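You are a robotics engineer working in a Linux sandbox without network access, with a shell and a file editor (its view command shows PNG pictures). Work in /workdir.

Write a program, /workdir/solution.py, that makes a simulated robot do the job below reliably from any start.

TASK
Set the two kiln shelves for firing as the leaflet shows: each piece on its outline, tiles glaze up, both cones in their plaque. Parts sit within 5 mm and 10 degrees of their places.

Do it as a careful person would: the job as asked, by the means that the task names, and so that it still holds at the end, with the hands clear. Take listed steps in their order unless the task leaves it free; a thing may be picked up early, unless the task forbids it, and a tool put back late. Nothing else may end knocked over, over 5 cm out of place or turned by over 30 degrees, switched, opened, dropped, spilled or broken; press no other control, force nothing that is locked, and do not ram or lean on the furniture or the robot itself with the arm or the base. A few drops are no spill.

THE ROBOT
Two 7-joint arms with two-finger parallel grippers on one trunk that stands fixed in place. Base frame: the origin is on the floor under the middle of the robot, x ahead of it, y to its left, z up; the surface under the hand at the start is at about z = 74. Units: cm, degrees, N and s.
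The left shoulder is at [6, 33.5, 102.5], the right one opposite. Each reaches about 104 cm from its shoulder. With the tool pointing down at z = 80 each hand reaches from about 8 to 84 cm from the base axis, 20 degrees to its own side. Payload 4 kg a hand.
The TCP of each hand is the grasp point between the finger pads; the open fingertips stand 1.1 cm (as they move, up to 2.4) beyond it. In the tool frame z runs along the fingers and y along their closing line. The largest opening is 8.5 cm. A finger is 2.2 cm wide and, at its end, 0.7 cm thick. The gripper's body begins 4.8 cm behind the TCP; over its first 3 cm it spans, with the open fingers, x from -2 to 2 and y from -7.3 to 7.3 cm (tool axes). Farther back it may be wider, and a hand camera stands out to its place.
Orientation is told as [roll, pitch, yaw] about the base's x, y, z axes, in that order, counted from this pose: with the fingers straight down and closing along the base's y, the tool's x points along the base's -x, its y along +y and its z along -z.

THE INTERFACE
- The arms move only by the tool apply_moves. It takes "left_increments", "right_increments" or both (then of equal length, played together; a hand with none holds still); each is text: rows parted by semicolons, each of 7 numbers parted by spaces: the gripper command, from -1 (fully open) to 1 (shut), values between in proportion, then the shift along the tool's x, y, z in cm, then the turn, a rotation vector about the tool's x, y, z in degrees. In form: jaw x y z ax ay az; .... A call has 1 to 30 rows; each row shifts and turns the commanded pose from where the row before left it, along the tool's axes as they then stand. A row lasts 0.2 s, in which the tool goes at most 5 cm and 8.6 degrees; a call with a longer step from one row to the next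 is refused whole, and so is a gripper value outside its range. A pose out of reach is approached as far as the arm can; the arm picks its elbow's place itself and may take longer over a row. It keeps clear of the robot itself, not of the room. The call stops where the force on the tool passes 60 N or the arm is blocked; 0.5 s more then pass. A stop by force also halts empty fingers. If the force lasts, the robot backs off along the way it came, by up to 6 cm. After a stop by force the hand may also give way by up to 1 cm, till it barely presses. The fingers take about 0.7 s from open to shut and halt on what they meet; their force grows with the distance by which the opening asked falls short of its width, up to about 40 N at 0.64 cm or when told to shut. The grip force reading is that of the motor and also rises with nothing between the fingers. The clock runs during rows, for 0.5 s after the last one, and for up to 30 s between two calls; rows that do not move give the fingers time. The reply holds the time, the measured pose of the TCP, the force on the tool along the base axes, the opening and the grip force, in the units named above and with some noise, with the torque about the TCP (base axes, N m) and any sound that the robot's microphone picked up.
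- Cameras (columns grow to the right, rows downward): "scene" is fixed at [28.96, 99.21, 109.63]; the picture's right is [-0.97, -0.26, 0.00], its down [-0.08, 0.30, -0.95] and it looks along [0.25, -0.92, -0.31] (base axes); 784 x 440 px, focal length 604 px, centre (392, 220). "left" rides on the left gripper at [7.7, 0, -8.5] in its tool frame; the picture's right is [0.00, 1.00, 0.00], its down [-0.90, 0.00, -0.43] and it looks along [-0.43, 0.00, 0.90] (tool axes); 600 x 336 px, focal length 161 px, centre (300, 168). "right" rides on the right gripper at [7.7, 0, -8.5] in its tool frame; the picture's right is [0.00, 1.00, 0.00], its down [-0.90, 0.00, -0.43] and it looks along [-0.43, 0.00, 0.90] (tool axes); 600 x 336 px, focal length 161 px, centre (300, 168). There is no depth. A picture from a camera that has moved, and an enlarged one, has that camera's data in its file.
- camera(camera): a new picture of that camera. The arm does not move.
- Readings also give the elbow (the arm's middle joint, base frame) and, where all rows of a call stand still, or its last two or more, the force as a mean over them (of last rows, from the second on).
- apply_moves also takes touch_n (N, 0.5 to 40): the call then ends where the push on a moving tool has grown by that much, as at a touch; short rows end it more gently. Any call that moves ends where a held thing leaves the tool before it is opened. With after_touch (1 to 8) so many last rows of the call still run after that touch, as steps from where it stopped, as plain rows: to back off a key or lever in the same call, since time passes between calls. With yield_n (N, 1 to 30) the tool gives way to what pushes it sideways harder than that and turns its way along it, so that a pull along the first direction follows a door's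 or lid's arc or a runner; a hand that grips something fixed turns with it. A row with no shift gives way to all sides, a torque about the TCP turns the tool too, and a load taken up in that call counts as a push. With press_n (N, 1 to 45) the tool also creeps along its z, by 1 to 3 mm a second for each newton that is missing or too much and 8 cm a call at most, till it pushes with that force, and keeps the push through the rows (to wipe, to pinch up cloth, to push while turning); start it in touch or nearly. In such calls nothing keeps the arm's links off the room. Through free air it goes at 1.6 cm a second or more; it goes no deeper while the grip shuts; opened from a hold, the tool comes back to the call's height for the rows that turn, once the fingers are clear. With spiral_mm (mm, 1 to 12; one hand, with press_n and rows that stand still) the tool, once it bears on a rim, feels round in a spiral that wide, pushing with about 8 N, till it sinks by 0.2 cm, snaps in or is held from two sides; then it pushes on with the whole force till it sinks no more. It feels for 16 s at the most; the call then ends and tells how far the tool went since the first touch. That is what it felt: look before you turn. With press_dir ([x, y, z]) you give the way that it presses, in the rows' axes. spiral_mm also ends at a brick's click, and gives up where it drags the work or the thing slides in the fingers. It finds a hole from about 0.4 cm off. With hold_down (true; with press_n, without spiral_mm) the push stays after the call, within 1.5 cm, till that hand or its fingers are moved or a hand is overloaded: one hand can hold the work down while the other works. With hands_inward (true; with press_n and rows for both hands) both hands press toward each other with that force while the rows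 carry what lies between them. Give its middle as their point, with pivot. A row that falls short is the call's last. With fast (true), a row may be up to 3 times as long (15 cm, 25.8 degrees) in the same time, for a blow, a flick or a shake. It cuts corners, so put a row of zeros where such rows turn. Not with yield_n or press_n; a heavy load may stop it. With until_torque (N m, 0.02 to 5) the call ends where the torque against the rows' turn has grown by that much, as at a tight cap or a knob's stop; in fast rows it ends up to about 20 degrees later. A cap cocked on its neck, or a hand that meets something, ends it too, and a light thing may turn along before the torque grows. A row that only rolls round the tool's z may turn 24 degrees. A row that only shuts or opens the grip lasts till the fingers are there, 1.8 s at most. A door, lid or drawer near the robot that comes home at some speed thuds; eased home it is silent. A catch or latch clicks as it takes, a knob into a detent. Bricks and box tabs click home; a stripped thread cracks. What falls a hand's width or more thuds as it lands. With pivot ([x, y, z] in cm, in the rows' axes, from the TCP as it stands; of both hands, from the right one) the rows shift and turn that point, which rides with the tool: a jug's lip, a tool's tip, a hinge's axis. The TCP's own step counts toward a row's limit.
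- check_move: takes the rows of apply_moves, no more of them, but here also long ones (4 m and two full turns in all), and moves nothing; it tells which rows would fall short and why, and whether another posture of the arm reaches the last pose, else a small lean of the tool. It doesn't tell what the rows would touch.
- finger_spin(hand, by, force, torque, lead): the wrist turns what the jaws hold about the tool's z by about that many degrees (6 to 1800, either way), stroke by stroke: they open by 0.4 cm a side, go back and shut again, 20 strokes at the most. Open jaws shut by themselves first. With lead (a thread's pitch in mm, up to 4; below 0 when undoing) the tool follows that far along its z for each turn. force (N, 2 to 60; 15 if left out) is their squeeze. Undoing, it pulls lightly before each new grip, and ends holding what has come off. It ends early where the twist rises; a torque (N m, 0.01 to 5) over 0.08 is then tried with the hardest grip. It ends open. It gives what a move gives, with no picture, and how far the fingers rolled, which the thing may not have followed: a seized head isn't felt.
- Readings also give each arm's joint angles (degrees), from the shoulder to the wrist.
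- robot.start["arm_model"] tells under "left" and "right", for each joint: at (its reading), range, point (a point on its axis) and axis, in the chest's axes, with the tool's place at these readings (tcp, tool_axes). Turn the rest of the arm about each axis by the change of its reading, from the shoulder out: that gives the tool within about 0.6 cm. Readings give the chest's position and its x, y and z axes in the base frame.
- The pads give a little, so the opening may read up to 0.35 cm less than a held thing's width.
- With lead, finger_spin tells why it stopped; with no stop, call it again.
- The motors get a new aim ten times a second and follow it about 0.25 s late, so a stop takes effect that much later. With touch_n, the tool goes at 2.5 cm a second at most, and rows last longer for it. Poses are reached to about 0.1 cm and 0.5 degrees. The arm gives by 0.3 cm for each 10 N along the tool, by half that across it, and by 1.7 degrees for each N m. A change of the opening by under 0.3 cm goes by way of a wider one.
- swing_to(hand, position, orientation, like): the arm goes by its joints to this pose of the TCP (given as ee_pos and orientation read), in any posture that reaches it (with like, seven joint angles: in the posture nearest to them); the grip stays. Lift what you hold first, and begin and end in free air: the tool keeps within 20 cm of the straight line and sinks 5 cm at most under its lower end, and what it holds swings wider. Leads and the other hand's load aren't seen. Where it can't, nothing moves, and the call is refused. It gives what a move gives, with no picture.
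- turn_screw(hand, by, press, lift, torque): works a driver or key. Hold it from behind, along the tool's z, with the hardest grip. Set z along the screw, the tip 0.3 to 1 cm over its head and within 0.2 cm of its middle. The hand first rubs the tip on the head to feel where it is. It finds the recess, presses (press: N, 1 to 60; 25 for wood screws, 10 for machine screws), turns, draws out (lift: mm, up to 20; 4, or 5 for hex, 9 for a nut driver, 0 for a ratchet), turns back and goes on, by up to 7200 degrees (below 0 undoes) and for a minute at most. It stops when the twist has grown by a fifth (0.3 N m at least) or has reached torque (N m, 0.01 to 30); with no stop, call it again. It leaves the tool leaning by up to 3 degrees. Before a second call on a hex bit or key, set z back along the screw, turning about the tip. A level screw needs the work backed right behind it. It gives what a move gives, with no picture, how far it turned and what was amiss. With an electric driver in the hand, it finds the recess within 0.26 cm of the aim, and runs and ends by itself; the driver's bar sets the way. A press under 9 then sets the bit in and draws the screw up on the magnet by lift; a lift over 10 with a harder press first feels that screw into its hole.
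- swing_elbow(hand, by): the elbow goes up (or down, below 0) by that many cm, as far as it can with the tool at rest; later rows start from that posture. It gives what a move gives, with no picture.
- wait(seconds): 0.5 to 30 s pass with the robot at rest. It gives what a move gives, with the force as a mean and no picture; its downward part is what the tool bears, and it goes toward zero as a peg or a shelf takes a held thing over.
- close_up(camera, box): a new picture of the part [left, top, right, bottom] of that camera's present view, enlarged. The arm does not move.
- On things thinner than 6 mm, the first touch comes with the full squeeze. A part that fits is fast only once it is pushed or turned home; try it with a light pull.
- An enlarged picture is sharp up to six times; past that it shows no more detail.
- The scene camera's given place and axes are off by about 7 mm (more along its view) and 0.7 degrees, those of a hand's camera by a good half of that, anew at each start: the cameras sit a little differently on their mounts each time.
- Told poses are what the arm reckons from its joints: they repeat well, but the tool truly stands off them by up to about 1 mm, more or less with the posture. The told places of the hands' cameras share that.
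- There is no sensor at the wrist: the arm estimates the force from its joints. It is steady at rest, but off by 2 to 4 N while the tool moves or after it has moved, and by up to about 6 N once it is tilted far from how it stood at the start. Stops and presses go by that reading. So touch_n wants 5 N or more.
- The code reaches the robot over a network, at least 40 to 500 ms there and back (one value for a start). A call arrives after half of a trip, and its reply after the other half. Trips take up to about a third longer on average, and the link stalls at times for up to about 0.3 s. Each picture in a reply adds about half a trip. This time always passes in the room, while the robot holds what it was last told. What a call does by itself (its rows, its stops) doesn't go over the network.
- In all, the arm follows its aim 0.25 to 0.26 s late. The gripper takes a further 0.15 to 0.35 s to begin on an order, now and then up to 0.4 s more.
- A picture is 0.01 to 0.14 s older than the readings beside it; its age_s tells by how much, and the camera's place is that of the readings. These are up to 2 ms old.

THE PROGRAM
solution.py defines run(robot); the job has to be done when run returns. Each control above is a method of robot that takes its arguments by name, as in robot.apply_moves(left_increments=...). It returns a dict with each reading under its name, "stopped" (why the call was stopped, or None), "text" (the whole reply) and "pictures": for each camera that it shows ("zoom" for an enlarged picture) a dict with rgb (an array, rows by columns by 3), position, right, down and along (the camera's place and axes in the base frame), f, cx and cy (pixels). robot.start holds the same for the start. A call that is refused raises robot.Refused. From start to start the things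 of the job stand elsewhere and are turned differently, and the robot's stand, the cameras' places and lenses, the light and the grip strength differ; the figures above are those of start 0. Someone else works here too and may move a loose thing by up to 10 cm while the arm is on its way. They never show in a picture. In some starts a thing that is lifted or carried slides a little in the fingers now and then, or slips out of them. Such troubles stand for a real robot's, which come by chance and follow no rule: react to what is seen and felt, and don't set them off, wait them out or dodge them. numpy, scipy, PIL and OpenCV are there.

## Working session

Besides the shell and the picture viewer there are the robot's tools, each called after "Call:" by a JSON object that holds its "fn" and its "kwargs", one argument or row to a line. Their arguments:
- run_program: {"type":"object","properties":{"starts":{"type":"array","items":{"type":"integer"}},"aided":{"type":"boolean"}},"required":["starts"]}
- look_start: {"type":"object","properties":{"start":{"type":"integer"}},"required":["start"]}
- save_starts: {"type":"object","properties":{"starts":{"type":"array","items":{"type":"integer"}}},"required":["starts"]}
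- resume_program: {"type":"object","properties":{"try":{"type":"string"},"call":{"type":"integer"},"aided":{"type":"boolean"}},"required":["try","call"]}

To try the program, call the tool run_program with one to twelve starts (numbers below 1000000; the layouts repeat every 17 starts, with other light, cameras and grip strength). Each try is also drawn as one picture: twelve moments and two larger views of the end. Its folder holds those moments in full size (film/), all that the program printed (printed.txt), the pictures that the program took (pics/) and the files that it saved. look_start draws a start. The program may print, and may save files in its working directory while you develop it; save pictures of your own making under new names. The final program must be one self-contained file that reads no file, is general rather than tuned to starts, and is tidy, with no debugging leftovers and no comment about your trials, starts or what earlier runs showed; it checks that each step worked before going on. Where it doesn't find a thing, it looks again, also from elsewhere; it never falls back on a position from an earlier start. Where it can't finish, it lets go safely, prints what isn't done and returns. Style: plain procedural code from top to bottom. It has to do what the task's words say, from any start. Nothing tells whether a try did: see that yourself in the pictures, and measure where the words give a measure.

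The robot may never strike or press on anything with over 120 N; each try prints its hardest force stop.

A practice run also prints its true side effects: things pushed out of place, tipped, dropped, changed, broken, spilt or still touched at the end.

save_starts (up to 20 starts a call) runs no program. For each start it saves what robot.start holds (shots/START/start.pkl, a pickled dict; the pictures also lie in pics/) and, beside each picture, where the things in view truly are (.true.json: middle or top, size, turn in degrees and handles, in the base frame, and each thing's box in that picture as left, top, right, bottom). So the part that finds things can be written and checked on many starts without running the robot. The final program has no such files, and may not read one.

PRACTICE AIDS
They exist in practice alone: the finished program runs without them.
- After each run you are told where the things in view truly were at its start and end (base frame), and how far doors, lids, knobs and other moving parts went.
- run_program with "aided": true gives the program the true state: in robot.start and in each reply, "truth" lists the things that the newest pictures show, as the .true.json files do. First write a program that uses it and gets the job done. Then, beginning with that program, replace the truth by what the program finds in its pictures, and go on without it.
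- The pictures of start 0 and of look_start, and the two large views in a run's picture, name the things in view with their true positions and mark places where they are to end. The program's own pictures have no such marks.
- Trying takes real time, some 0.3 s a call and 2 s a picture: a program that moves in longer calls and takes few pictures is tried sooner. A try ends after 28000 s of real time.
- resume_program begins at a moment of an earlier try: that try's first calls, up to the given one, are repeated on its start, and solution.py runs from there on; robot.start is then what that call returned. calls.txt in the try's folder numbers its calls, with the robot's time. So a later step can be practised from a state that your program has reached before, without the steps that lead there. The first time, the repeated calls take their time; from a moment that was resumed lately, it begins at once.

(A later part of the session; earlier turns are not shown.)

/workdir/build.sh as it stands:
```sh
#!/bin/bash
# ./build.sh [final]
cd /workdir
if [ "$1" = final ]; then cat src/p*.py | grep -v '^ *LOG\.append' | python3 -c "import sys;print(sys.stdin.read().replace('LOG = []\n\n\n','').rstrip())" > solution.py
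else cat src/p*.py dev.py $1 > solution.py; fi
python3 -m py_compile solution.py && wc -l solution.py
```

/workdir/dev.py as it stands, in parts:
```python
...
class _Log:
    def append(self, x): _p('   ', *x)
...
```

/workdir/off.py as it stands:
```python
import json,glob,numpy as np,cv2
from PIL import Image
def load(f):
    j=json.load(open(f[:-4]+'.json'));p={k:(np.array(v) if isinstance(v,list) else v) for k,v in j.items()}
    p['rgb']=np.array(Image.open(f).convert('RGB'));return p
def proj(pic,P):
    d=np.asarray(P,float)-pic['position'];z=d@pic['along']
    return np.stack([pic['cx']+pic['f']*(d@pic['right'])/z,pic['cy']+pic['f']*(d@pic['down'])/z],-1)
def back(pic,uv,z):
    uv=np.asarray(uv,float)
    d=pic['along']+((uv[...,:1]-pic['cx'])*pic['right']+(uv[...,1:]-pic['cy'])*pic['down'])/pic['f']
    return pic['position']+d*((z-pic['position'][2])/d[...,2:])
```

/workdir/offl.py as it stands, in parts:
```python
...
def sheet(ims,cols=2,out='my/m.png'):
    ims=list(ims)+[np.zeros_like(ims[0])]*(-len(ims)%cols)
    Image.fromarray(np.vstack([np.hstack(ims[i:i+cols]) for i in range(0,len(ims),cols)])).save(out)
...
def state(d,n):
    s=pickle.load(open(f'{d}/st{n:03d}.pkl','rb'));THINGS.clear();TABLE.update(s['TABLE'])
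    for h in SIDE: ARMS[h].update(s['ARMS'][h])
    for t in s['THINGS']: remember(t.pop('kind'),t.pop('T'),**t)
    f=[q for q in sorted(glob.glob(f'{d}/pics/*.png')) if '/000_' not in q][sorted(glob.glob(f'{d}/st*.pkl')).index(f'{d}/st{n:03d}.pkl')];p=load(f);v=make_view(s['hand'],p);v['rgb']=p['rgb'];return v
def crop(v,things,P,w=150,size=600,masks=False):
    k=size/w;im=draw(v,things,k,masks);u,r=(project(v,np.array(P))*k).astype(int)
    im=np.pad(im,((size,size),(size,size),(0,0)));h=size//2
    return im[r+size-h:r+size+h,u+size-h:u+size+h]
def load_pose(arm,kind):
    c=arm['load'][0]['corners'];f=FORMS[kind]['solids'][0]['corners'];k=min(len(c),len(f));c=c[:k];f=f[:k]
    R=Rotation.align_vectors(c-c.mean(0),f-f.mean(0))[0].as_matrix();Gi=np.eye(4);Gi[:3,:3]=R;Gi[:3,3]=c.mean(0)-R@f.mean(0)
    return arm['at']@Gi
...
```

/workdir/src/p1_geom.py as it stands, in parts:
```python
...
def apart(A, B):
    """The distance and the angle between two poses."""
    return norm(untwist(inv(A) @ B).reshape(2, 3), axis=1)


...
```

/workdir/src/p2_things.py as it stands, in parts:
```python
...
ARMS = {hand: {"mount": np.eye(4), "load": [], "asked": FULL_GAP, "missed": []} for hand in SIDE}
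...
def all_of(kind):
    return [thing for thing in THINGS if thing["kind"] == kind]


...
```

```bash
cd /workdir; cat src/p8_shelf.py src/p9_run.py dev.py offl.py t7.py
```

```text
# ---------------------------------------------------------------- the upper shelf, pressed between both hands

STANDOFF = 0.7
SQUEEZE = 1.05
SHELF_LIFT = 3.2


def shelf_holds():
    """The ways to set open fingers against a side of the shelf. Leaning, they reach a little under it."""
    length, width, _ = FORMS["upper shelf"]["size"]
    for side, lean, camera, depth in product((0, 90, 180, 270), (12, 7, 2), (1, -1), (1.9, 1.2)):
        edge = heading(side) * (width if side % 180 else length) / 2
        G = tool_pose(*edge, side + 90 + 90 * camera, camera * lean) @ pose(-1.1 * camera, 0, depth - fingertip(FULL_GAP))
        yield {"side": side, "G": G, "cost": (12 - lean) / 2 + (camera < 0) + 3 * (1.9 - depth) + 2 * bool(side % 180)}


def held_at(S, hold, inward=0.0):
    return S @ moved(hold["G"], -inward * heading(hold["side"]))


def glide(A, B, rows):
    step = untwist(inv(A) @ B)
    return [A @ twist(step * s * s * (3 - 2 * s)) for s in np.arange(1, rows + 1) / rows]


def shelf_stops(start, goal):
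    high = goal[2, 3] + SHELF_LIFT
    return [start, moved(start, (high - start[2, 3]) * UP), moved(goal, SHELF_LIFT * UP), goal]


def arm_line(hand, T):
    wrist, elbow = raised_elbow(hand, T)
    joints = [shoulder(hand), elbow, wrist, T[:3, 3] - 12 * T[:3, 2]]
    return np.vstack([np.linspace(a, b, 10) for a, b in zip(joints, joints[1:])])


def plan_shelf(shelf, refused):
    """The cheapest goal and pair of holds by which both hands can carry the shelf onto the props, or None."""
    things, plans = others(shelf), []
    for g, goal in enumerate(seat_poses("upper shelf", 0)):
        stops = shelf_stops(shelf["T"], goal)
        route = [*stops[:2], *glide(*stops[1:3], 8), goal]
        options = {hand: [] for hand in SIDE}
        for hand, (h, hold) in product(SIDE, enumerate(shelf_holds())):
            cost = hold["cost"] + max(strain(hand, held_at(S, hold)) for S in route)
            if cost < np.inf:
                spots = [held_at(shelf["T"], hold, -STANDOFF), *(held_at(S, hold) for S in route)]
                near, blockers = crowding(np.min([gaps_to(hand_at(T, FULL_GAP), things) for T in spots], axis=0), things)
                options[hand] += [{**hold, "cost": cost + near, "blockers": blockers, "name": h}] * bool(near < np.inf)
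        plans += [{"goal": goal, "route": route, "left": a, "right": b, "cost": a["cost"] + b["cost"],
                   "name": (g, a["name"], b["name"])}
                  for a, b in product(options["left"], options["right"]) if abs(a["side"] - b["side"]) == 180]
    best, least = None, np.inf
    for plan in sorted(plans, key=lambda p: p["cost"]):
        if plan["cost"] < least and plan["name"] not in refused:
            lines = [[arm_line(hand, held_at(S, plan[hand])) for hand in SIDE] for S in plan["route"]]
            between = min(norm(a[:, None] - b, axis=2).min() for a, b in lines)
            hands = distances(*(hand_at(plan[hand]["G"], FULL_GAP) for hand in SIDE)).min()
            if between > 11 and hands > 2 and plan["cost"] + max(0, 17 - between) * 2 < least:
                best, least = {**plan, "between": between}, plan["cost"] + max(0, 17 - between) * 2
    return best


def go_both(robot, goals, rows=5):
    return play(robot, {hand: glide(ARMS[hand]["aim"], T, rows) + [T] for hand, T in goals.items()})


def shelf_paths(stops):
    """Both hands' rows for taking what is between them through these poses."""
    path = [S for A, B in zip(stops, stops[1:]) for S in glide(A, B, int(np.clip(apart(A, B) @ [0.7, 0.2], 8, 45)))]
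    return {hand: [S @ inv(stops[0]) @ arm["aim"] for S in path] for hand, arm in ARMS.items()}


def see_shelf(robot, shelf, expected):
    """Look at the shelf with both hands. Tells whether it is near the expected pose."""
    views = [look(robot, hand) for hand in SIDE]
    T, share = refine(views, "upper shelf", expected, spread=(1, 1, 0.5, 2, 2, 3), reaches=(1, 0.7, 0.4, 0.2, 0.1))
    LOG.append(("see shelf", untwist(inv(expected) @ T).round(2), round(share, 2)))
    if share > 0.5:
        set_pose(shelf, T)
    return share > 0.5


def open_hands(robot, plan, shelf):
    """Ease the pressure on both sides alike, so that the shelf stays put, then step away and up."""
    go_both(robot, {hand: arm["at"] for hand, arm in ARMS.items()})
    for shift in (0, HOVER + 1):
        outward = {hand: shelf["T"][:3, :3] @ heading(plan[hand]["side"]) * STANDOFF * (not shift) for hand in SIDE}
        go_both(robot, {hand: moved(arm["aim"], outward[hand] + shift * UP) for hand, arm in ARMS.items()})


def carry_shelf(robot, shelf, plan):
    """Press the shelf between both hands and set it on the props. Tells whether the arms could follow the plan."""
    for hand in SIDE:
        park(robot, hand)
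    for hand in sorted(SIDE, key=lambda h: -held_at(shelf["T"], plan[h])[0, 3]):
        lift_elbow(robot, hand)
        if not travel(robot, hand, moved(held_at(shelf["T"], plan[hand], -STANDOFF), (HOVER + 1) * UP), FULL_GAP):
            return False
    before = shelf["T"]
    for hand in SIDE:
        study(look(robot, hand))
    again = see_shelf(robot, shelf, before) and plan_shelf(shelf, ())
    if not again or any(again[hand]["blockers"] for hand in SIDE) or apart(before, shelf["T"])[0] > 1:
        return True
    start = shelf["T"]
    for hand in SIDE:
        beside = held_at(start, plan[hand], -STANDOFF)
        over = moved(beside, (HOVER + 1) * UP)
        if not go(robot, hand, over, over, beside, beside, touch_n=10):
            for hand in SIDE:
                rise(robot, hand)
            return False
    go_both(robot, {hand: held_at(start, plan[hand], SQUEEZE) for hand in SIDE}, 8)
    pressure = np.mean([ARMS[hand]["force"] @ start[:3, :3] @ heading(plan[hand]["side"]) for hand in SIDE])
    stops = shelf_stops(start, plan["goal"])
    rows = {hand + "_increments": rows_text(hand, path[::-1][::3][::-1]) for hand, path in shelf_paths(stops).items()}
    text = robot.check_move(**rows)["text"]
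    LOG.append(("pressure", pressure, text))
    if pressure < 10 or "short" in text:
        open_hands(robot, plan, shelf)
        return False
    if not (play(robot, shelf_paths(stops[:2])) and see_shelf(robot, shelf, stops[1]) and tilt_of(shelf["T"]) < 5):
        play(robot, shelf_paths(stops[1::-1]))
        open_hands(robot, plan, shelf)
        return False
    play(robot, shelf_paths([shelf["T"], stops[2]]))
    for height in (SHELF_LIFT, 1.0):
        aim = moved(plan["goal"], height * UP)
        if height == SHELF_LIFT and see_shelf(robot, shelf, aim) or height < SHELF_LIFT:
            play(robot, shelf_paths([shelf["T"], aim]))
        see_shelf(robot, shelf, aim)
    play(robot, shelf_paths([shelf["T"], moved(plan["goal"], -0.3 * UP)]))
    set_pose(shelf, plan["goal"])
    open_hands(robot, plan, shelf)
    return True


def set_upper_shelf(robot):
    """Get the upper shelf onto the props. Tells whether it sits right."""
    shelf, refused = the("upper shelf"), []
    for _ in range(8):
        plan = plan_shelf(shelf, refused)
        if not plan:
            return False
        blockers = plan["left"]["blockers"] + plan["right"]["blockers"]
        if blockers:
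            sites = [held_at(S, plan[hand])[:3, 3] for S in (shelf["T"], plan["goal"]) for hand in SIDE]
            if not shift_aside(robot, blockers[0], free_spots(blockers[0], sites)):
                refused.append(plan["name"])
        elif not carry_shelf(robot, shelf, plan):
            refused.append(plan["name"])
        elif see_shelf(robot, shelf, shelf["T"]) and sits(shelf, 0, 0.3, 1.5):
            set_pose(shelf, pose(*shelf["T"][:3, 3], bearing(shelf["T"][:, 0])))
            shelf["seat"] = 0
            return True
    return False


# ---------------------------------------------------------------- the job

def load_shelf(robot, name, kinds):
    """Seat these kinds of pieces in turn, until a last look finds them all in place."""
    for _ in range(3):
        if not all(fill(robot, kind) for kind in kinds):
            return False
        inspect(robot, the(name))
        if all(len(taken(kind)) == len(SEATS[kind][1]) for kind in kinds):
            return True
    return False


def run(robot):
    take_readings(robot.start)
    for hand, arm in ARMS.items():
        arm["aim"] = arm["at"]
        arm["first view"] = make_view(hand, robot.start["pictures"][hand])
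    done = (survey(robot) and load_shelf(robot, "bottom shelf", ("hexagon", "prop")) and set_upper_shelf(robot)
            and load_shelf(robot, "upper shelf", ("plaque", "liner", "oblong", "cone")))
    for hand in SIDE:
        park(robot, hand)
    if done:
        print("Both shelves are set.")
    for kind, (_, seats) in SEATS.items():
        if len(taken(kind)) < len(seats):
            print(f"Not done: {len(seats) - len(taken(kind))} x {kind} not in place.")


# ================= development wrapper
import pickle, time, traceback, copy
_out = open('log.txt', 'w')
def _p(*a):
    print(*a, file=_out); _out.flush()
class _Log:
    def append(self, x): _p('   ', *x)
LOG = _Log()
_N = [0]
class _Robot:
    def __init__(s, r): s.r = r; s.start = r.start; s.Refused = r.Refused
    def __getattr__(s, k):
        def f(**kw):
            _N[0] += 1
            if k in ('camera', 'close_up'):
                pickle.dump(dict(ARMS={h: {q: v for q, v in a.items() if q != 'first view'} for h, a in ARMS.items()}, TABLE=TABLE, hand=kw['camera'],
                                 THINGS=[{q: v for q, v in t.items() if q not in ('solids', 'bulk')} for t in THINGS]), open('st%03d.pkl' % _N[0], 'wb'))
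            r = getattr(s.r, k)(**kw)
            extra = [l for l in r['text'].split('\n') if not l.startswith(('left_', 'right_', 'chest', 'clock')) and 'allow' not in l] if k not in ('camera', 'close_up') else ''
            hs = [h for h in SIDE if h + '_increments' in kw and k == 'apply_moves']
            _p(_N[0], k, kw.get('camera', ''), r.get('clock', ''), *['%s n%d %s %s gap %.2f F%s j%s' % (h, kw[h + '_increments'].count(';') + 1, r[h + '_ee_pos'], r[h + '_orientation'], r[h + '_finger_gap'], r[h + '_contact_force'], [round(q) for q in r[h + '_joint angles']]) for h in hs], r['stopped'] or '', extra or '')
            if r.get('truth'): pickle.dump(r['truth'], open('tr%03d.pkl' % _N[0], 'wb'))
            return r
        return f
_print = print
def print(*a, **k):
    _print(*a, **k)
    if 'file' not in k: _print('>>>', *a, file=_out)
def _show():
    _p('THINGS', '; '.join('%s %s %d%s%s' % (t['kind'], t['T'][:3, 3].round(1), bearing(t['T'][:, 0]), ' LOST' * bool(t['lost']), '' if t['seat'] is None else ' s%d' % t['seat']) for t in THINGS))
def _trace(name, after=None):
    g = globals()[name]
    def f(*a, **k):
        t = time.process_time(); r = g(*a, **k)
        if after: after(r, a, time.process_time() - t)
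        return r
    globals()[name] = f
_trace('best_plan', lambda r, a, t: _p('  plan %.2fs' % t, a[0][0]['kind'], len(a[0]), r and (r['hand'], r['piece']['T'][:3, 3].round(1).tolist(), tool_numbers(r['grip']['G']).round(1).tolist(), r['opening'], r['goal'][:3, 3].round(1).tolist(), round(r['cost'], 1), [b['kind'] for b in r['blockers']])))
_trace('survey', lambda r, a, t: (_show(), _p('mounts', [untwist(m['mount']).round(2) for m in ARMS.values()], TABLE)))
_trace('plan_shelf', lambda r, a, t: _p('  shelf plan %.2fs' % t, r and (r['name'], round(r['cost'], 1), round(r['between'], 1), [(r[h]['side'], tool_numbers(r[h]['G']).round(1).tolist(), [b['kind'] for b in r[h]['blockers']]) for h in SIDE])))
_trace('fill', lambda r, a, t: _show())
_run = run
def run(robot):
    t = time.time()
    try: _run(_Robot(robot))
    finally:
        _show(); _p('real', time.time() - t, 'cpu', time.process_time())
import glob,json,pickle,sys,time
exec(''.join(open(f).read() for f in sorted(glob.glob('/workdir/src/p*.py'))))
from off import load
from PIL import Image
def fview(f,hand=None,gap=8.5,pic=None):
    p=pic or load(f);hand=hand or ('left' if 'left' in f else 'right')
    T=np.eye(4);T[:3]=np.c_[Rotation.from_matrix(np.c_[p['right'],p['down'],p['along']]).as_matrix(),p['position']]
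    for h,a in ARMS.items(): a['at']=T@inv(CAMERA) if h==hand else pose(0,SIDE[h]*200,200);a['gap']=gap
    v=make_view(hand,p);v['rgb']=p['rgb'];return v
COL={'hexagon':(255,120,200),'prop':(255,255,0),'cone':(255,128,0),'plaque':(160,40,20),'liner':(140,60,255),'oblong':(0,220,0)}
def draw(v,things=None,scale=1.5,masks=False):
    im=(v['rgb'] if 'rgb' in v else v['image'].astype(np.uint8)).copy()
    if masks:
        im//=3
        im[v['colours']['table']]=(40,40,90);im[v['colours']['pale']]=(200,200,200)
        for k,c in COL.items(): im[v['colours'][k]]=c
    im=cv2.resize(im,None,fx=scale,fy=scale,interpolation=cv2.INTER_NEAREST if masks else cv2.INTER_CUBIC)
    for t in (THINGS if things is None else things):
        f=FORMS[t['kind']];T=t['T']
        P=carry(T,f['points']) if len(f['points']) else carry(T,dots(ring(f['solids'][0]['corners'][:4]),0.5)[0])
        if len(f['points']): P=P[~hidden(eye(v)[:3,3],P,placed(T,f['solids']),-0.02)]
        P=P[in_sight(v,P)]
        for p in project(v,P): cv2.circle(im,tuple((((p+.5)*scale-.5)*16).astype(int)),10,(0,255,255) if t.get('lost') else (255,0,0),-1,cv2.LINE_AA,4)
    return im
def sheet(ims,cols=2,out='my/m.png'):
    ims=list(ims)+[np.zeros_like(ims[0])]*(-len(ims)%cols)
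    Image.fromarray(np.vstack([np.hstack(ims[i:i+cols]) for i in range(0,len(ims),cols)])).save(out)
def show():
    for t in THINGS: print(t['kind'],t['T'][:3,3].round(1),round(bearing(t['T'][:,0])),'LOST' if t.get('lost') else '',end='; ')
    print()
def state(d,n):
    s=pickle.load(open(f'{d}/st{n:03d}.pkl','rb'));THINGS.clear();TABLE.update(s['TABLE'])
    for h in SIDE: ARMS[h].update(s['ARMS'][h])
    for t in s['THINGS']: remember(t.pop('kind'),t.pop('T'),**t)
    f=[q for q in sorted(glob.glob(f'{d}/pics/*.png')) if '/000_' not in q][sorted(glob.glob(f'{d}/st*.pkl')).index(f'{d}/st{n:03d}.pkl')];p=load(f);v=make_view(s['hand'],p);v['rgb']=p['rgb'];return v
def crop(v,things,P,w=150,size=600,masks=False):
    k=size/w;im=draw(v,things,k,masks);u,r=(project(v,np.array(P))*k).astype(int)
    im=np.pad(im,((size,size),(size,size),(0,0)));h=size//2
    return im[r+size-h:r+size+h,u+size-h:u+size+h]
def load_pose(arm,kind):
    c=arm['load'][0]['corners'];f=FORMS[kind]['solids'][0]['corners'];k=min(len(c),len(f));c=c[:k];f=f[:k]
    R=Rotation.align_vectors(c-c.mean(0),f-f.mean(0))[0].as_matrix();Gi=np.eye(4);Gi[:3,:3]=R;Gi[:3,3]=c.mean(0)-R@f.mean(0)
    return arm['at']@Gi
def dots8(segments,spacing):
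    P=[a+(b-a)*(k+1)/9 for a,b in segments for k in range(8)];W=[(b-a)/norm(b-a) for a,b in segments for k in range(8)]
    return np.array(P).reshape(-1,3),np.array(W).reshape(-1,3)
def pfit(items,fn,p0,sp,reaches=(.25,.2,.12,.1,.08),ps=(.2,.2,.03,3)):
    """items: (view,T,screens); every view gets its own small offset"""
    global dots
    old=dots;dots=dots8
    p0=np.array(p0,float);n=len(p0);x=np.zeros(n+4*len(items))
    P=lambda y,i:items[i][1]@pose(*y[n+4*i:n+4*i+4])
    for reach in reaches:
        f=fn(*(p0+x[:n]));found=[find_edges(it[0],f,P(x,i),reach,it[2]) for i,it in enumerate(items)]
        w=np.concatenate([e['weight'] for e in found if e])
        def res(y):
            f=fn(*(p0+y[:n]));return np.concatenate([misses([{**e,'points':f['points'][e['seen']]}],P(y,i)) for i,e in enumerate(found) if e])
        x=solve(res,w,x,list(sp)+list(ps)*len(items),reach/2)
    r=res(x);print(fn.__name__,(p0+x[:n]).round(3),'med',np.median(abs(r[w>.5])).round(3),'\n',x[n:].reshape(-1,4).round(2).tolist())
    dots=old
from offl import *
for h,a in ARMS.items(): a['aim']=a['at']=tool_pose(34,58*SIDE[h],98,0)
for n in range(17):
    THINGS.clear();tr={}
    for c in ('scene','left','right'):
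        for t in json.load(open(f'shots/{n}/pics/000_{c}.true.json'))['things']: tr[t['name']]=t
    b,u=tr['bottom shelf'],tr['upper shelf']
    B=remember('bottom shelf',pose(*b['centre'][:2],74,b['yaw']));U=remember('upper shelf',pose(*u['centre'][:2],77.5,u['yaw']))
    remember('stand',moved(U['T'],-3.5*UP));remember('leaflet',pose(80,0,74))
    for k in('hexagon','prop'):
        for i,S in enumerate(SEATS[k][1]): remember(k,B['T']@S,seat=i)
    t=time.time();r=plan_shelf(U,())
    print(n,b['centre'][:2],b['yaw'],u['centre'][:2],u['yaw'],'%.1fs'%(time.time()-t),r and (round(r['cost'],1),round(r['between'],1),[(r[h]['side'],tool_numbers(r[h]['G'])[2:5].round(1).tolist()) for h in SIDE]))
```

```bash
cd /workdir; ./build.sh; python3 t7.py
```

```text
1423 solution.py
0 [58.0, -14.5] -89.0 [49.9, 23.0] -67.0 0.3s (np.float64(12.6), np.float64(34.8), [(180, [-1.0, 180.0, -12.0]), (0, [-1.0, 180.0, 12.0])])
1 [53.7, -11.0] 54.0 [51.6, 22.1] -65.0 0.4s None
2 [51.4, -5.8] 2.0 [51.0, 33.6] -83.0 0.3s (np.float64(18.6), np.float64(15.2), [(180, [-1.0, -0.0, 12.0]), (0, [-0.9, 0.0, -7.0])])
3 [43.2, -9.3] 52.0 [52.8, 20.9] -89.0 0.4s None
4 [45.9, -15.1] 127.0 [62.6, 16.9] -89.0 0.3s (np.float64(12.6), np.float64(34.8), [(180, [-1.0, -0.0, 12.0]), (0, [-1.0, 0.0, -12.0])])
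5 [58.3, -20.0] -90.0 [55.5, 12.2] -90.0 0.2s (np.float64(14.0), np.float64(35.0), [(180, [-1.0, -0.0, 12.0]), (0, [-0.3, 180.0, 12.0])])
6 [58.3, -20.0] -90.0 [56.0, 19.8] -87.0 0.2s (np.float64(11.8), np.float64(34.8), [(180, [-1.0, -0.0, 12.0]), (0, [-1.0, 180.0, 12.0])])
7 [46.4, -23.7] -8.0 [57.4, 10.9] -87.0 0.4s (np.float64(10.5), np.float64(11.7), [(90, [-1.0, 90.0, -12.0]), (270, [-1.0, 90.0, 12.0])])
8 [60.0, -15.3] -90.0 [56.6, 17.2] -96.0 0.3s (np.float64(14.8), np.float64(35.0), [(180, [-1.0, -0.0, 12.0]), (0, [-0.3, 180.0, 12.0])])
9 [56.7, -8.7] -89.0 [53.8, 25.8] -97.0 0.3s (np.float64(12.1), np.float64(34.8), [(180, [-1.0, -0.0, 12.0]), (0, [-1.0, 180.0, 12.0])])
10 [48.0, -12.5] 172.0 [60.0, 28.9] -91.0 0.2s (np.float64(15.5), np.float64(17.8), [(180, [-1.0, -0.0, 12.0]), (0, [-1.0, 0.0, -12.0])])
11 [58.3, -15.0] -90.0 [55.6, 23.8] -89.0 0.2s (np.float64(11.8), np.float64(34.8), [(180, [-1.0, -0.0, 12.0]), (0, [-1.0, 180.0, 12.0])])
12 [50.6, -25.4] 30.0 [51.1, 12.6] -90.0 0.2s None
13 [58.3, -5.0] -90.0 [55.2, 31.9] -88.0 0.2s (np.float64(11.6), np.float64(34.8), [(180, [-1.0, 180.0, -12.0]), (0, [-1.0, 180.0, 12.0])])
14 [57.3, -16.6] -91.0 [58.8, 23.8] -87.0 0.2s (np.float64(11.7), np.float64(34.8), [(180, [-1.0, -0.0, 12.0]), (0, [-1.0, 180.0, 12.0])])
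15 [58.3, -25.0] -90.0 [51.7, 13.5] -75.0 0.2s (np.float64(12.2), np.float64(34.8), [(180, [-1.0, -0.0, 12.0]), (0, [-1.0, 180.0, 12.0])])
16 [46.7, -20.9] 131.0 [53.9, 9.2] -88.0 0.4s (np.float64(12.8), np.float64(12.4), [(90, [-1.0, 90.0, -12.0]), (270, [-0.9, 90.0, 7.0])])
```

Call:
{"fn": "run_program", "kwargs": {
  "starts": [0]
}}

```text
start 0: the program ran to its end; ended at 481 s after 264 calls; force stops 0; side effects: none; picture: runs/013_start0/film.png
truly, at the start (base frame, cm): bottom shelf middle [58.0, -14.5, 75.1], turned -89.0 degrees; upper shelf middle [49.9, 23.0, 78.2], turned -67.0 degrees; small hexagon middle [40.5, -23.6, 74.5], turned -2.0 degrees; small hexagon middle [69.3, -55.6, 74.5], turned 91.0 degrees; small hexagon middle [75.9, -27.3, 74.5], turned -124.0 degrees; small hexagon middle [45.8, -35.8, 74.5], turned -137.0 degrees; small hexagon middle [44.0, -45.9, 74.5], turned 149.0 degrees; small hexagon middle [60.3, -41.5, 74.5], turned 56.0 degrees; small hexagon middle [70.8, -46.4, 74.5], turned 178.0 degrees; small hexagon middle [87.4, -44.4, 74.5], turned 101.0 degrees; shelf prop middle [68.7, -37.6, 76.5], turned 119.0 degrees; shelf prop middle [75.1, -0.7, 76.5], turned -137.0 degrees; shelf prop middle [74.5, -17.0, 76.5], turned -29.0 degrees; shelf prop middle [70.5, 6.8, 76.5], turned -159.0 degrees; small oblong middle [75.1, 46.4, 74.5], turned 95.0 degrees; short liner middle [80.7, 36.8, 74.5], turned -92.0 degrees
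truly, at the end (base frame, cm): bottom shelf middle [58.0, -14.5, 75.1], turned -89.0 degrees; upper shelf middle [58.0, -14.5, 82.0], turned -89.0 degrees; small hexagon middle [57.9, -8.9, 76.7], turned 90.0 degrees; small hexagon middle [51.5, -20.3, 76.7], turned 151.0 degrees; small hexagon middle [64.6, -8.6, 76.7], turned -90.0 degrees; small hexagon middle [54.5, -14.6, 76.7], turned -90.0 degrees; small hexagon middle [58.0, -20.4, 76.7], turned -90.0 degrees; small hexagon middle [61.3, -14.5, 76.7], turned 90.0 degrees; small hexagon middle [51.3, -8.8, 76.7], turned 151.0 degrees; shelf prop middle [52.3, -2.7, 78.7], turned 91.0 degrees; shelf prop middle [52.4, -26.5, 78.7], turned 180.0 degrees; shelf prop middle [63.7, -26.2, 78.7], turned 0.0 degrees; shelf prop middle [63.5, -2.6, 78.7], turned 179.0 degrees; small oblong middle [75.1, 46.4, 74.5], turned 95.0 degrees; short liner middle [80.7, 36.8, 74.5], turned -92.0 degrees; witness cone middle [44.3, 43.3, 77.1], turned -142.0 degrees
Not done: 1 x liner not in place.
Not done: 2 x oblong not in place.
Not done: 2 x cone not in place.
```

```bash
cd /workdir; ls runs | tail -3; awk '/shelf plan/{f=1} f' runs/013_start0/log.txt | cut -c1-330 | head -150
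```

```text
011_start2
012_start0
013_start0
  shelf plan 0.22s ((0, 2, 28), np.float64(16.1), np.float64(33.9), [(0, [14.9, -0.0, -1.0, 0.0, -12.0, 0.0], []), (180, [-15.0, 0.0, -0.9, -0.0, 7.0, 0.0], [])])
190 apply_moves  343.5 right n15 [34.01, -58.05, 98.01] [-0.1, -0.1, 179.9] gap 8.48 F[2.0, 1.4, -0.4] j[-23, 14, 23, 105, -6, 63, 49]  
191 apply_moves  348.3 right n21 [55.91, 8.51, 83.97] [0.0, 7.0, -67.6] gap 8.48 F[1.2, 0.2, 0.0] j[30, 57, -16, 56, 7, 67, 71]  
192 apply_moves  354.0 left n21 [44.05, 37.44, 83.79] [-0.2, -12.0, -67.6] gap 8.53 F[-0.7, 0.4, 0.8] j[-26, 28, -13, 118, -11, 34, -89]  
193 camera left   
    measure cone [44.36 43.22 73.96] [0.1  2.1  0.95]
    measure plaque [61.75 50.44 73.96] [0.33 0.29 0.93]
194 camera right   
195 camera left   
196 camera right   
    see shelf [-0.01  0.12 -0.01 -0.    0.1   0.51] 0.95
  shelf plan 0.21s ((0, 2, 28), np.float64(16.1), np.float64(33.9), [(0, [14.9, -0.0, -1.0, 0.0, -12.0, 0.0], []), (180, [-15.0, 0.0, -0.9, -0.0, 7.0, 0.0], [])])
197 apply_moves  359.1 left n5 [43.79, 37.37, 76.31] [-0.2, -12.0, -67.2] gap 8.53 F[1.6, -0.4, 0.0] j[-26, 38, -13, 121, -12, 20, -86]  
198 apply_moves  363.4 right n5 [55.9, 8.44, 76.49] [0.0, 7.0, -67.1] gap 8.48 F[2.0, 0.1, -0.4] j[30, 62, -14, 59, 7, 58, 72]  
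199 apply_moves  365.8 left n9 [44.2, 36.58, 76.29] [-0.2, -12.0, -66.9] gap 8.53 F[-5.0, 15.9, 0.4] j[-24, 38, -12, 121, -13, 20, -87] right n9 [55.85, 9.06, 76.5] [-0.1, 6.7, -67.0] gap 8.53 F[3.1, -14.6, 3.0] j[31, 62, -14, 58, 7, 59, 72]  
200 check_move    ['every row is in reach']
    pressure 15.627574903419767 every row is in reach
201 apply_moves  368.1 left n8 [44.2, 36.44, 83.12] [-0.3, -11.9, -66.8] gap 8.53 F[-4.8, 14.0, -4.0] j[-24, 29, -12, 118, -11, 32, -90] right n8 [55.82, 8.9, 83.08] [-0.1, 6.4, -67.0] gap 8.53 F[5.5, -13.3, -5.0] j[31, 58, -14, 55, 6, 67, 72]  
202 camera left   
203 camera right   
    see shelf [-0.29 -0.09 -0.34  0.2  -0.76  0.26] 0.99
204 apply_moves  375.0 left n30 [57.88, 0.86, 83.12] [-0.1, -12.1, -89.4] gap 8.53 F[0.2, 14.5, -4.0] j[22, 49, -9, 74, -5, 52, -115] right n30 [57.98, -29.05, 83.82] [-0.1, 6.0, -89.6] gap 8.48 F[2.3, -13.7, -3.5] j[-7, 42, -12, 88, 2, 51, 86]  
205 apply_moves  375.8 left n1 [57.93, 0.75, 83.11] [-0.1, -12.1, -89.5] gap 8.53 F[0.2, 14.7, -3.1] j[22, 49, -9, 74, -5, 52, -115] right n1 [57.99, -29.17, 83.78] [0.0, 6.0, -89.7] gap 8.48 F[2.5, -13.8, -3.5] j[-7, 42, -12, 88, 2, 51, 86]  
206 camera left   
207 camera right   
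    see shelf [ 0.33  0.   -0.04  0.48  0.81 -0.37] 1.0
208 apply_moves  378.3 left n8 [57.83, 0.46, 83.38] [0.5, -11.7, -89.2] gap 8.53 F[0.6, 14.4, -3.1] j[23, 48, -8, 74, -5, 52, -116] right n8 [58.06, -29.47, 83.63] [0.6, 6.6, -89.3] gap 8.48 F[1.4, -13.8, -3.3] j[-8, 42, -12, 88, 2, 50, 88]  
209 camera left   
210 camera right   
    see shelf [ 0.02  0.03  0.04 -0.12  0.01 -0.01] 1.0
211 apply_moves  380.9 left n8 [57.83, 0.4, 81.12] [0.5, -11.6, -89.2] gap 8.53 F[0.2, 14.0, -2.5] j[22, 50, -9, 75, -4, 49, -116] right n8 [58.1, -29.52, 81.37] [0.5, 6.7, -89.2] gap 8.48 F[2.5, -13.3, -3.5] j[-8, 44, -12, 89, 2, 47, 88]  
212 camera left   
213 camera right   
    see shelf [-0.03  0.   -0.01 -0.02 -0.06  0.08] 1.0
214 apply_moves  383.4 left n8 [57.88, 0.41, 80.12] [0.4, -11.8, -89.2] gap 8.53 F[0.7, 15.5, 2.2] j[22, 51, -9, 75, -4, 48, -116] right n8 [58.16, -29.55, 80.37] [0.4, 6.8, -89.2] gap 8.48 F[-0.6, -15.1, 2.0] j[-8, 45, -12, 89, 3, 46, 88]  
215 apply_moves  385.2 left n6 [57.9, 0.43, 80.11] [0.4, -11.8, -89.2] gap 8.53 F[0.7, 3.1, -0.9] j[22, 51, -9, 76, -4, 48, -116] right n6 [58.16, -29.54, 80.34] [0.4, 6.8, -89.3] gap 8.48 F[2.6, -3.6, -0.5] j[-8, 45, -12, 89, 3, 46, 88]  
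216 apply_moves  387.0 left n6 [57.9, 1.08, 80.22] [0.4, -11.9, -89.2] gap 8.53 F[0.5, -0.1, -0.4] j[21, 51, -9, 76, -4, 47, -115] right n6 [58.17, -30.16, 80.34] [0.4, 6.8, -89.2] gap 8.48 F[1.1, 1.3, -1.0] j[-9, 45, -12, 89, 3, 46, 88]  
217 apply_moves  388.8 left n6 [57.88, 1.06, 87.66] [0.5, -11.9, -89.2] gap 8.53 F[1.0, -0.5, -0.7] j[22, 45, -8, 72, -5, 57, -116] right n6 [58.15, -30.12, 87.88] [0.4, 6.8, -89.2] gap 8.48 F[1.7, -0.1, -1.8] j[-9, 39, -14, 85, 2, 56, 88]  
218 camera left   
219 camera right   
    see shelf [-0.02 -0.04 -0.07  0.    0.38 -0.11] 0.92
  plan 0.02s plaque 1 ('left', [61.7, 50.4, 74.0], [0.4, -0.0, 2.7, 180.0, 12.0, 0.0], 1.4, [58.0, -14.5, 82.7], np.float64(9.3), [])
220 apply_moves  393.6 right n19 [34.04, -57.91, 98.01] [0.1, 0.0, -180.0] gap 8.48 F[2.1, -0.3, -1.1] j[-31, 13, 14, 105, -3, 62, 46]  
221 apply_moves  399.0 left n21 [61.48, 50.56, 83.22] [0.2, 12.3, 151.7] gap 4.80 F[0.9, 0.3, 0.5] j[-44, 51, -39, 83, 28, 48, 29]  
222 camera left   
    measure plaque [61.69 50.62 73.96] [0.18 0.09 0.84]
    cone [61.4 79.6 74. ] [0.84 0.78 0.41 0.  ]
    cone [60.  88.8 74. ] [0.   0.   0.69 0.  ]
    hexagon [62.  96.7 74. ] [1.   0.61 0.44 0.17]
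    measure plaque [61.69 50.62 73.96] [0.   0.   0.84]
  plan 0.02s plaque 1 ('left', [61.7, 50.6, 74.0], [0.4, -0.0, 2.7, 180.0, 12.0, 0.0], 1.4, [58.0, -14.5, 82.7], np.float64(6.4), [])
223 apply_moves  403.2 left n6 [61.46, 50.78, 76.72] [-0.2, 11.9, 151.7] gap 4.80 F[0.6, 0.0, 0.3] j[-42, 56, -35, 85, 31, 40, 28]  
224 apply_moves  405.0 left n3 [61.47, 50.78, 76.75] [-0.2, 11.9, 151.7] gap 3.40 F[0.7, 0.0, 0.8] j[-42, 56, -35, 85, 30, 40, 28]  
225 apply_moves  409.7 left n20 [57.54, -14.54, 87.44] [0.0, 12.1, -179.6] gap 3.40 F[0.7, 0.9, 0.1] j[40, 58, -19, 48, 27, 70, -58]  
226 camera left   
    in hand plaque [-0.31 -0.13  0.07 -0.07 -0.14  0.01] 0.89
    measure upper shelf [ 58.08 -14.47  81.16] [0.13 0.34 0.98]
227 apply_moves  412.0 left n5 [57.96, -14.54, 85.57] [-0.1, 12.1, -179.6] gap 3.40 F[1.3, 0.9, -0.1] j[40, 60, -18, 48, 27, 68, -58]  
228 apply_moves  413.6 left n3 [57.95, -14.55, 85.57] [0.0, 12.1, -179.6] gap 4.04 F[1.2, 0.4, -0.3] j[40, 60, -18, 48, 27, 68, -58]  
229 apply_moves  414.8 left n3 [57.91, -14.55, 92.08] [0.0, 12.1, -179.6] gap 4.04 F[0.4, -0.2, 0.5] j[41, 57, -18, 41, 25, 76, -55]  
230 camera left   
    measure plaque [ 58.18 -14.44  82.66] [0.11 0.02 0.45]
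    prop [ 66.6 -15.6  76.2] [0.61 1.   0.24 0.  ]
    cone [65.7 -8.8 76.2] [0.29 0.98 0.36 0.04]
    cone [ 66.5 -20.4  76.2] [0.5  0.78 0.45 0.  ]
    measure plaque [ 58.18 -14.44  82.66] [0.11 0.02 0.45]
231 apply_moves  417.6 left n9 [45.95, 5.01, 95.22] [0.1, 0.3, -156.0] gap 8.53 F[0.7, 0.6, 0.0] j[22, 30, -21, 86, 12, 66, -69]  
232 camera left   
    plaque [ 58.  -14.7  82.7] [1.   0.91 0.83 0.88]
  plan 0.02s plaque 1 ('right', [58.0, -14.7, 82.7], [0.0, 0.0, 2.6, 0.0, -0.0, 0.0], 1.4, [58.1, -14.5, 82.7], np.float64(3.1), [])
233 apply_moves  421.7 left n16 [34.04, 58.02, 97.86] [-0.1, 0.0, -179.8] gap 8.53 F[0.2, 0.7, 0.4] j[-46, 14, -5, 104, 1, 62, 40]  
234 apply_moves  425.9 right n15 [58.05, -14.57, 91.62] [0.2, 0.0, -179.9] gap 4.80 F[0.6, 0.2, -0.3] j[20, 39, 1, 75, 0, 66, -19]  
235 camera right   
    measure plaque [ 57.97 -14.64  82.66] [0.12 0.55 0.71]
    prop [ 67.  -13.2  76.2] [0.94 0.98 0.37 0.  ]
    prop [66.2 -6.6 76.2] [0.49 0.81 0.41 0.39]
    cone [ 66.2 -19.7  76.2] [0.73 0.98 0.32 0.  ]
    cone [66.1 -9.  76.2] [0.68 1.   0.28 0.  ]
    measure plaque [ 57.97 -14.63  82.66] [0.01 0.07 0.69]
  plan 0.02s plaque 1 ('right', [58.0, -14.6, 82.7], [0.0, 0.0, 2.6, 0.0, -0.0, 0.0], 1.4, [58.1, -14.5, 82.7], np.float64(0.2), [])
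236 apply_moves  430.1 right n6 [57.95, -14.52, 85.18] [0.1, 0.0, -179.4] gap 4.80 F[0.8, 0.6, -0.3] j[20, 43, 0, 80, 0, 57, -19]  
237 apply_moves  431.9 right n3 [57.95, -14.52, 85.19] [0.1, 0.0, -179.4] gap 3.40 F[0.2, 0.4, 0.2] j[20, 43, 0, 80, 0, 57, -19]  
238 apply_moves  433.4 right n5 [58.07, -14.47, 87.21] [0.1, 0.0, -179.4] gap 3.40 F[3.0, -0.3, -1.8] j[20, 42, 0, 78, 0, 60, -19]  
239 camera right   
    in hand plaque [ 0.1   0.04 -0.07 -0.   -0.33 -0.07] 0.92
    measure upper shelf [ 57.93 -14.5   81.16] [0.15 0.47 0.95]
240 apply_moves  435.6 right n5 [57.77, -14.42, 85.21] [0.0, 0.4, -179.4] gap 3.40 F[1.7, 0.2, 1.5] j[20, 43, 0, 80, 0, 56, -19]  
241 apply_moves  437.2 right n3 [57.79, -14.42, 85.15] [0.0, 0.4, -179.4] gap 4.04 F[1.6, -0.4, -0.2] j[20, 43, 0, 81, 0, 56, -19]  
242 apply_moves  438.4 right n3 [57.77, -14.46, 91.68] [0.0, 0.4, -179.4] gap 4.04 F[2.1, 1.7, 0.6] j[20, 38, 1, 76, 0, 66, -19]  
243 camera right   
    measure plaque [ 57.81 -14.39  82.66] [0.17 0.01 0.74]
    prop [65.4 -6.1 76.2] [0.36 0.91 0.47 0.51]
    prop [ 66.8 -13.   76.2] [0.91 0.99 0.6  0.  ]
    cone [ 66.2 -19.8  76.2] [0.73 0.99 0.33 0.  ]
    cone [65.9 -9.  76.2] [0.64 0.98 0.33 0.  ]
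    measure plaque [ 57.81 -14.39  82.66] [0.   0.01 0.74]
    measure upper shelf [ 57.94 -14.52  81.16] [0.02 0.02 0.99]
    seat plaque 0 [0.18 0.04]
THINGS bottom shelf [ 57.9 -14.5  74. ] 90; upper shelf [ 57.9 -14.5  81.2] 90 s0; leaflet [80.   2.5 74. ] 0; stand [49.9 23.  73.9] 112; cone [44.4 43.2 74. ] -52; cone [73.4 36.7 74. ] 46; oblong [75.1 46.4 74. ] 94; oblong [71.3 19.  74. ] 131; liner [80.9 36.8 74. ] 88; liner [69.5 30.8 74. ] 165; hexagon [ 54.4 -14.5  76.2
  plan 0.03s liner 2 ('left', [69.5, 30.8, 74.0], [-0.0, -0.0, 2.7, 180.0, -0.0, 0.0], 1.4, [53.6, -6.3, 82.7], np.float64(5.1), [])
244 apply_moves  442.6 right n16 [34.03, -58.09, 97.86] [0.0, 0.0, -179.8] gap 4.04 F[3.0, 1.3, -1.0] j[-30, 13, 14, 105, -4, 62, 46]  
245 apply_moves  447.0 left n15 [69.47, 30.71, 83.01] [0.1, 0.1, 165.3] gap 3.32 F[0.6, -0.3, -0.4] j[-2, 56, -10, 58, 8, 67, 8]  
246 camera left   
    measure cone [73.23 36.6  73.96] [0.19 1.31 0.84]
    measure oblong [75.24 46.31 73.96] [0.2  0.18 0.85]
    measure liner [80.73 36.85 73.96] [0.14 0.04 0.67]
    measure liner [69.29 30.86 73.96] [0.18 0.13 0.93]
    cone [70.  63.1 74. ] [1.   0.67 0.43 0.09]
    hexagon [73.2 67.  74. ] [0.   0.   0.27 0.  ]
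    measure liner [69.29 30.86 73.96] [0.   0.   0.93]
  plan 0.02s liner 1 ('left', [69.3, 30.9, 74.0], [-0.0, -0.0, 2.7, 180.0, -0.0, 0.0], 1.4, [53.6, -6.3, 82.7], np.float64(2.3), [])
247 apply_moves  451.2 left n6 [69.28, 30.83, 76.58] [0.1, 0.1, 165.2] gap 3.32 F[-0.3, -0.2, -0.7] j[-3, 60, -10, 61, 10, 59, 7]  
248 apply_moves  452.8 left n3 [69.29, 30.83, 76.6] [0.1, 0.1, 165.2] gap 1.93 F[0.0, -0.3, -0.9] j[-3, 60, -10, 61, 10, 59, 7]  
249 apply_moves  456.6 left n16 [53.52, -6.32, 87.27] [0.1, 0.0, 90.6] gap 1.93 F[0.6, 0.2, -0.1] j[28, 53, -26, 60, 22, 72, 37]  
250 camera left   
    in hand liner [ 0.39 -0.11  0.21  0.19 -6.86 -0.18] 0.84
    measure upper shelf [ 58.01 -14.53  81.16] [0.07 0.52 0.82]
251 apply_moves  457.9 left n2 [53.64, -5.61, 87.5] [0.2, 6.7, 90.1] gap 1.88 F[0.4, 0.5, 0.7] j[22, 51, -31, 67, 20, 64, 40]  
252 camera left   
    in hand liner [ 0.04 -0.   -0.01  0.01 -0.03 -0.22] 0.83
    measure upper shelf [ 58.01 -14.52  81.16] [0.01 0.04 0.87]
253 apply_moves  460.1 left n5 [53.65, -5.6, 85.9] [0.1, 6.3, 90.1] gap 1.88 F[0.6, 1.9, 5.1] j[22, 52, -30, 68, 21, 62, 39]  
254 apply_moves  462.1 left n3 [53.63, -5.59, 85.91] [0.1, 6.2, 90.1] gap 2.48 F[1.3, 1.4, 0.2] j[22, 52, -30, 68, 21, 62, 39]  
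255 apply_moves  463.3 left n3 [53.57, -5.51, 92.03] [0.1, 7.0, 89.7] gap 2.48 F[0.5, 0.3, 0.0] j[22, 48, -32, 64, 19, 69, 41]  
256 camera left   
    measure liner [53.66 -6.3  82.66] [0.12 0.09 0.92]
    measure liner [53.66 -6.3  82.66] [0.   0.01 0.92]
    measure upper shelf [ 58.05 -14.55  81.16] [0.04 0.02 0.95]
    seat liner 0 [0.15 0.08]
  plan 0.02s liner 1 None
  plan 0.25s liner 1 None
257 swing_elbow  465.4  
258 apply_moves  470.0 left n20 [45.98, 5.05, 95.09] [0.3, -0.2, -156.3] gap 8.53 F[1.9, 0.7, 0.2] j[41, 29, 10, 87, -6, 65, -54]  
259 camera left   
  plan 0.02s liner 1 None
  plan 0.24s liner 1 None
260 apply_moves  473.8 left n12 [37.96, 21.06, 100.44] [-0.1, -0.1, 156.0] gap 8.53 F[0.6, -0.1, 0.4] j[25, 7, 5, 107, -1, 66, 4]  
261 camera left   
  plan 0.02s liner 1 None
  plan 0.24s liner 1 None
262 apply_moves  476.7 left n8 [41.98, 13.01, 97.83] [0.2, -0.1, 179.8] gap 8.53 F[0.9, 2.0, -0.2] j[35, 18, 8, 98, -3, 64, -26]  
263 camera left   
  plan 0.02s liner 1 None
  plan 0.25s liner 1 None
THINGS bottom shelf [ 57.9 -14.5  74. ] 90; upper shelf [ 58.  -14.5  81.2] 90 s0; leaflet [80.   2.5 74. ] 0; stand [49.9 23.  73.9] 112; cone [44.4 43.2 74. ] -52; cone [73.2 36.6 74. ] 45; oblong [75.2 46.3 74. ] 94; oblong [71.3 19.  74. ] 131; liner [80.7 36.8 74. ] 88; hexagon [ 54.4 -14.5  76.2] 90 s0; hexagon [ 61.2 -14.
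264 apply_moves  480.9 left n14 [33.91, 58.11, 97.85] [0.2, -0.1, -179.8] gap 8.53 F[0.3, 0.0, -0.1] j[-18, 14, 30, 105, -8, 63, 51]  
>>> Not done: 1 x liner not in place.
>>> Not done: 2 x oblong not in place.
>>> Not done: 2 x cone not in place.
THINGS bottom shelf [ 57.9 -14.5  74. ] 90; upper shelf [ 58.  -14.5  81.2] 90 s0; leaflet [80.   2.5 74. ] 0; stand [49.9 23.  73.9] 112; cone [44.4 43.2 74. ] -52; cone [73.2 36.6 74. ] 45; oblong [75.2 46.3 74. ] 94; oblong [71.3 19.  74. ] 131; liner [80.7 36.8 74. ] 88; hexagon [ 54.4 -14.5  76.2] 90 s0; hexagon [ 61.2 -14.
```

View /workdir/runs/013_start0/film.png

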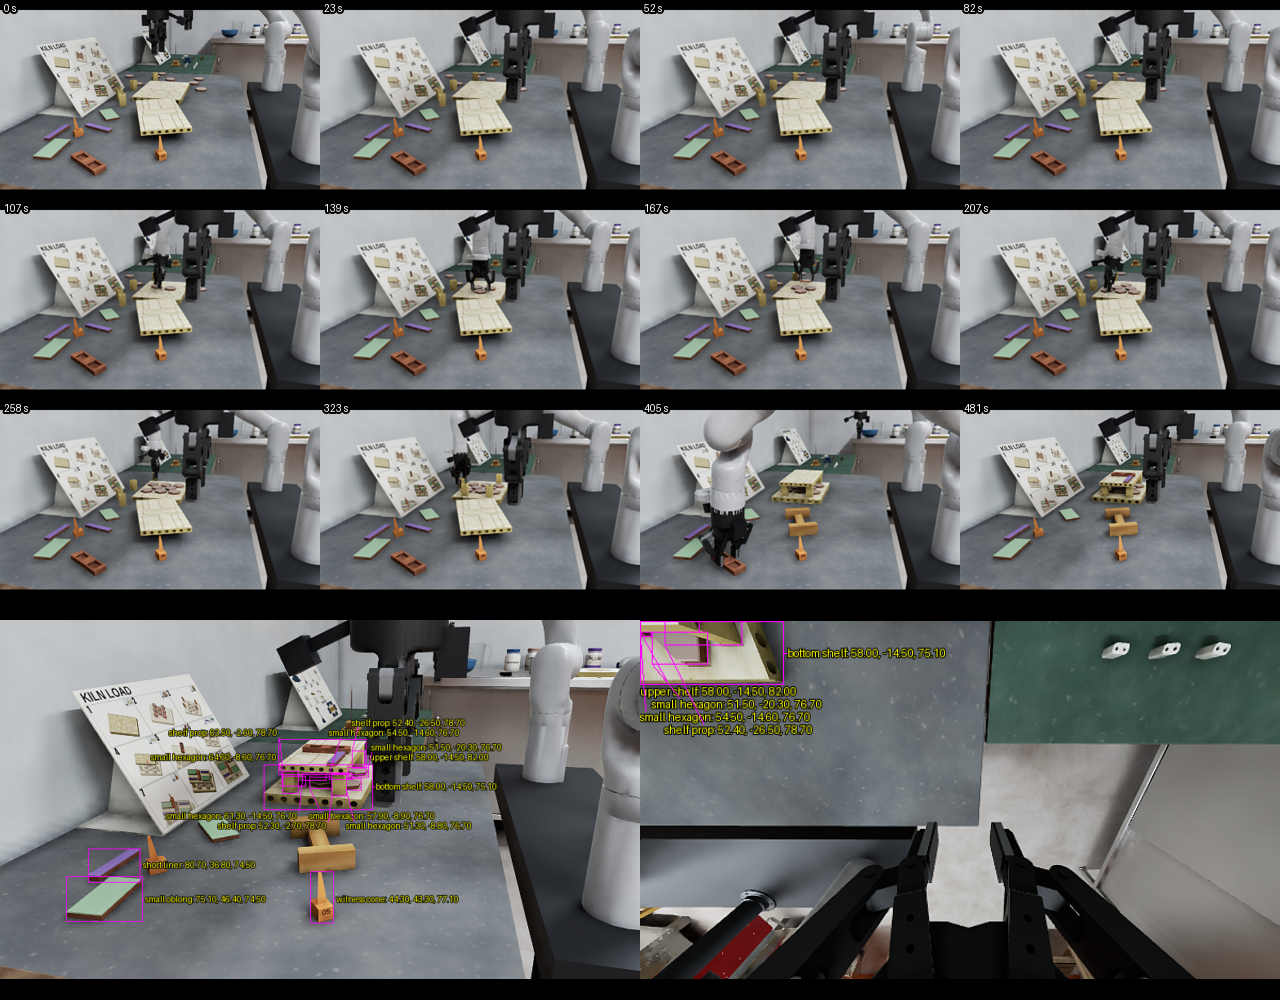

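```bash
cd /workdir; cat > t8.py <<'E'
from offl import *
d='runs/013_start0'
ims=[]
for n,kind in((222,'plaque'),(226,'plaque'),(230,'plaque'),(246,'liner'),(250,'liner'),(256,'liner')):
    v=state(d,n);arm=ARMS[v['hand']]
    if arm['load']: T=load_pose(arm,kind)
    else: T=min(all_of(kind),key=lambda t:apart(t['T'],arm['at'])[0])['T']
    ims.append(crop(v,[{'kind':kind,'T':T}],T[:3,3],w=200,size=600))
sheet(ims,3)
E
python3 t8.py
```

```text
(no output)
```

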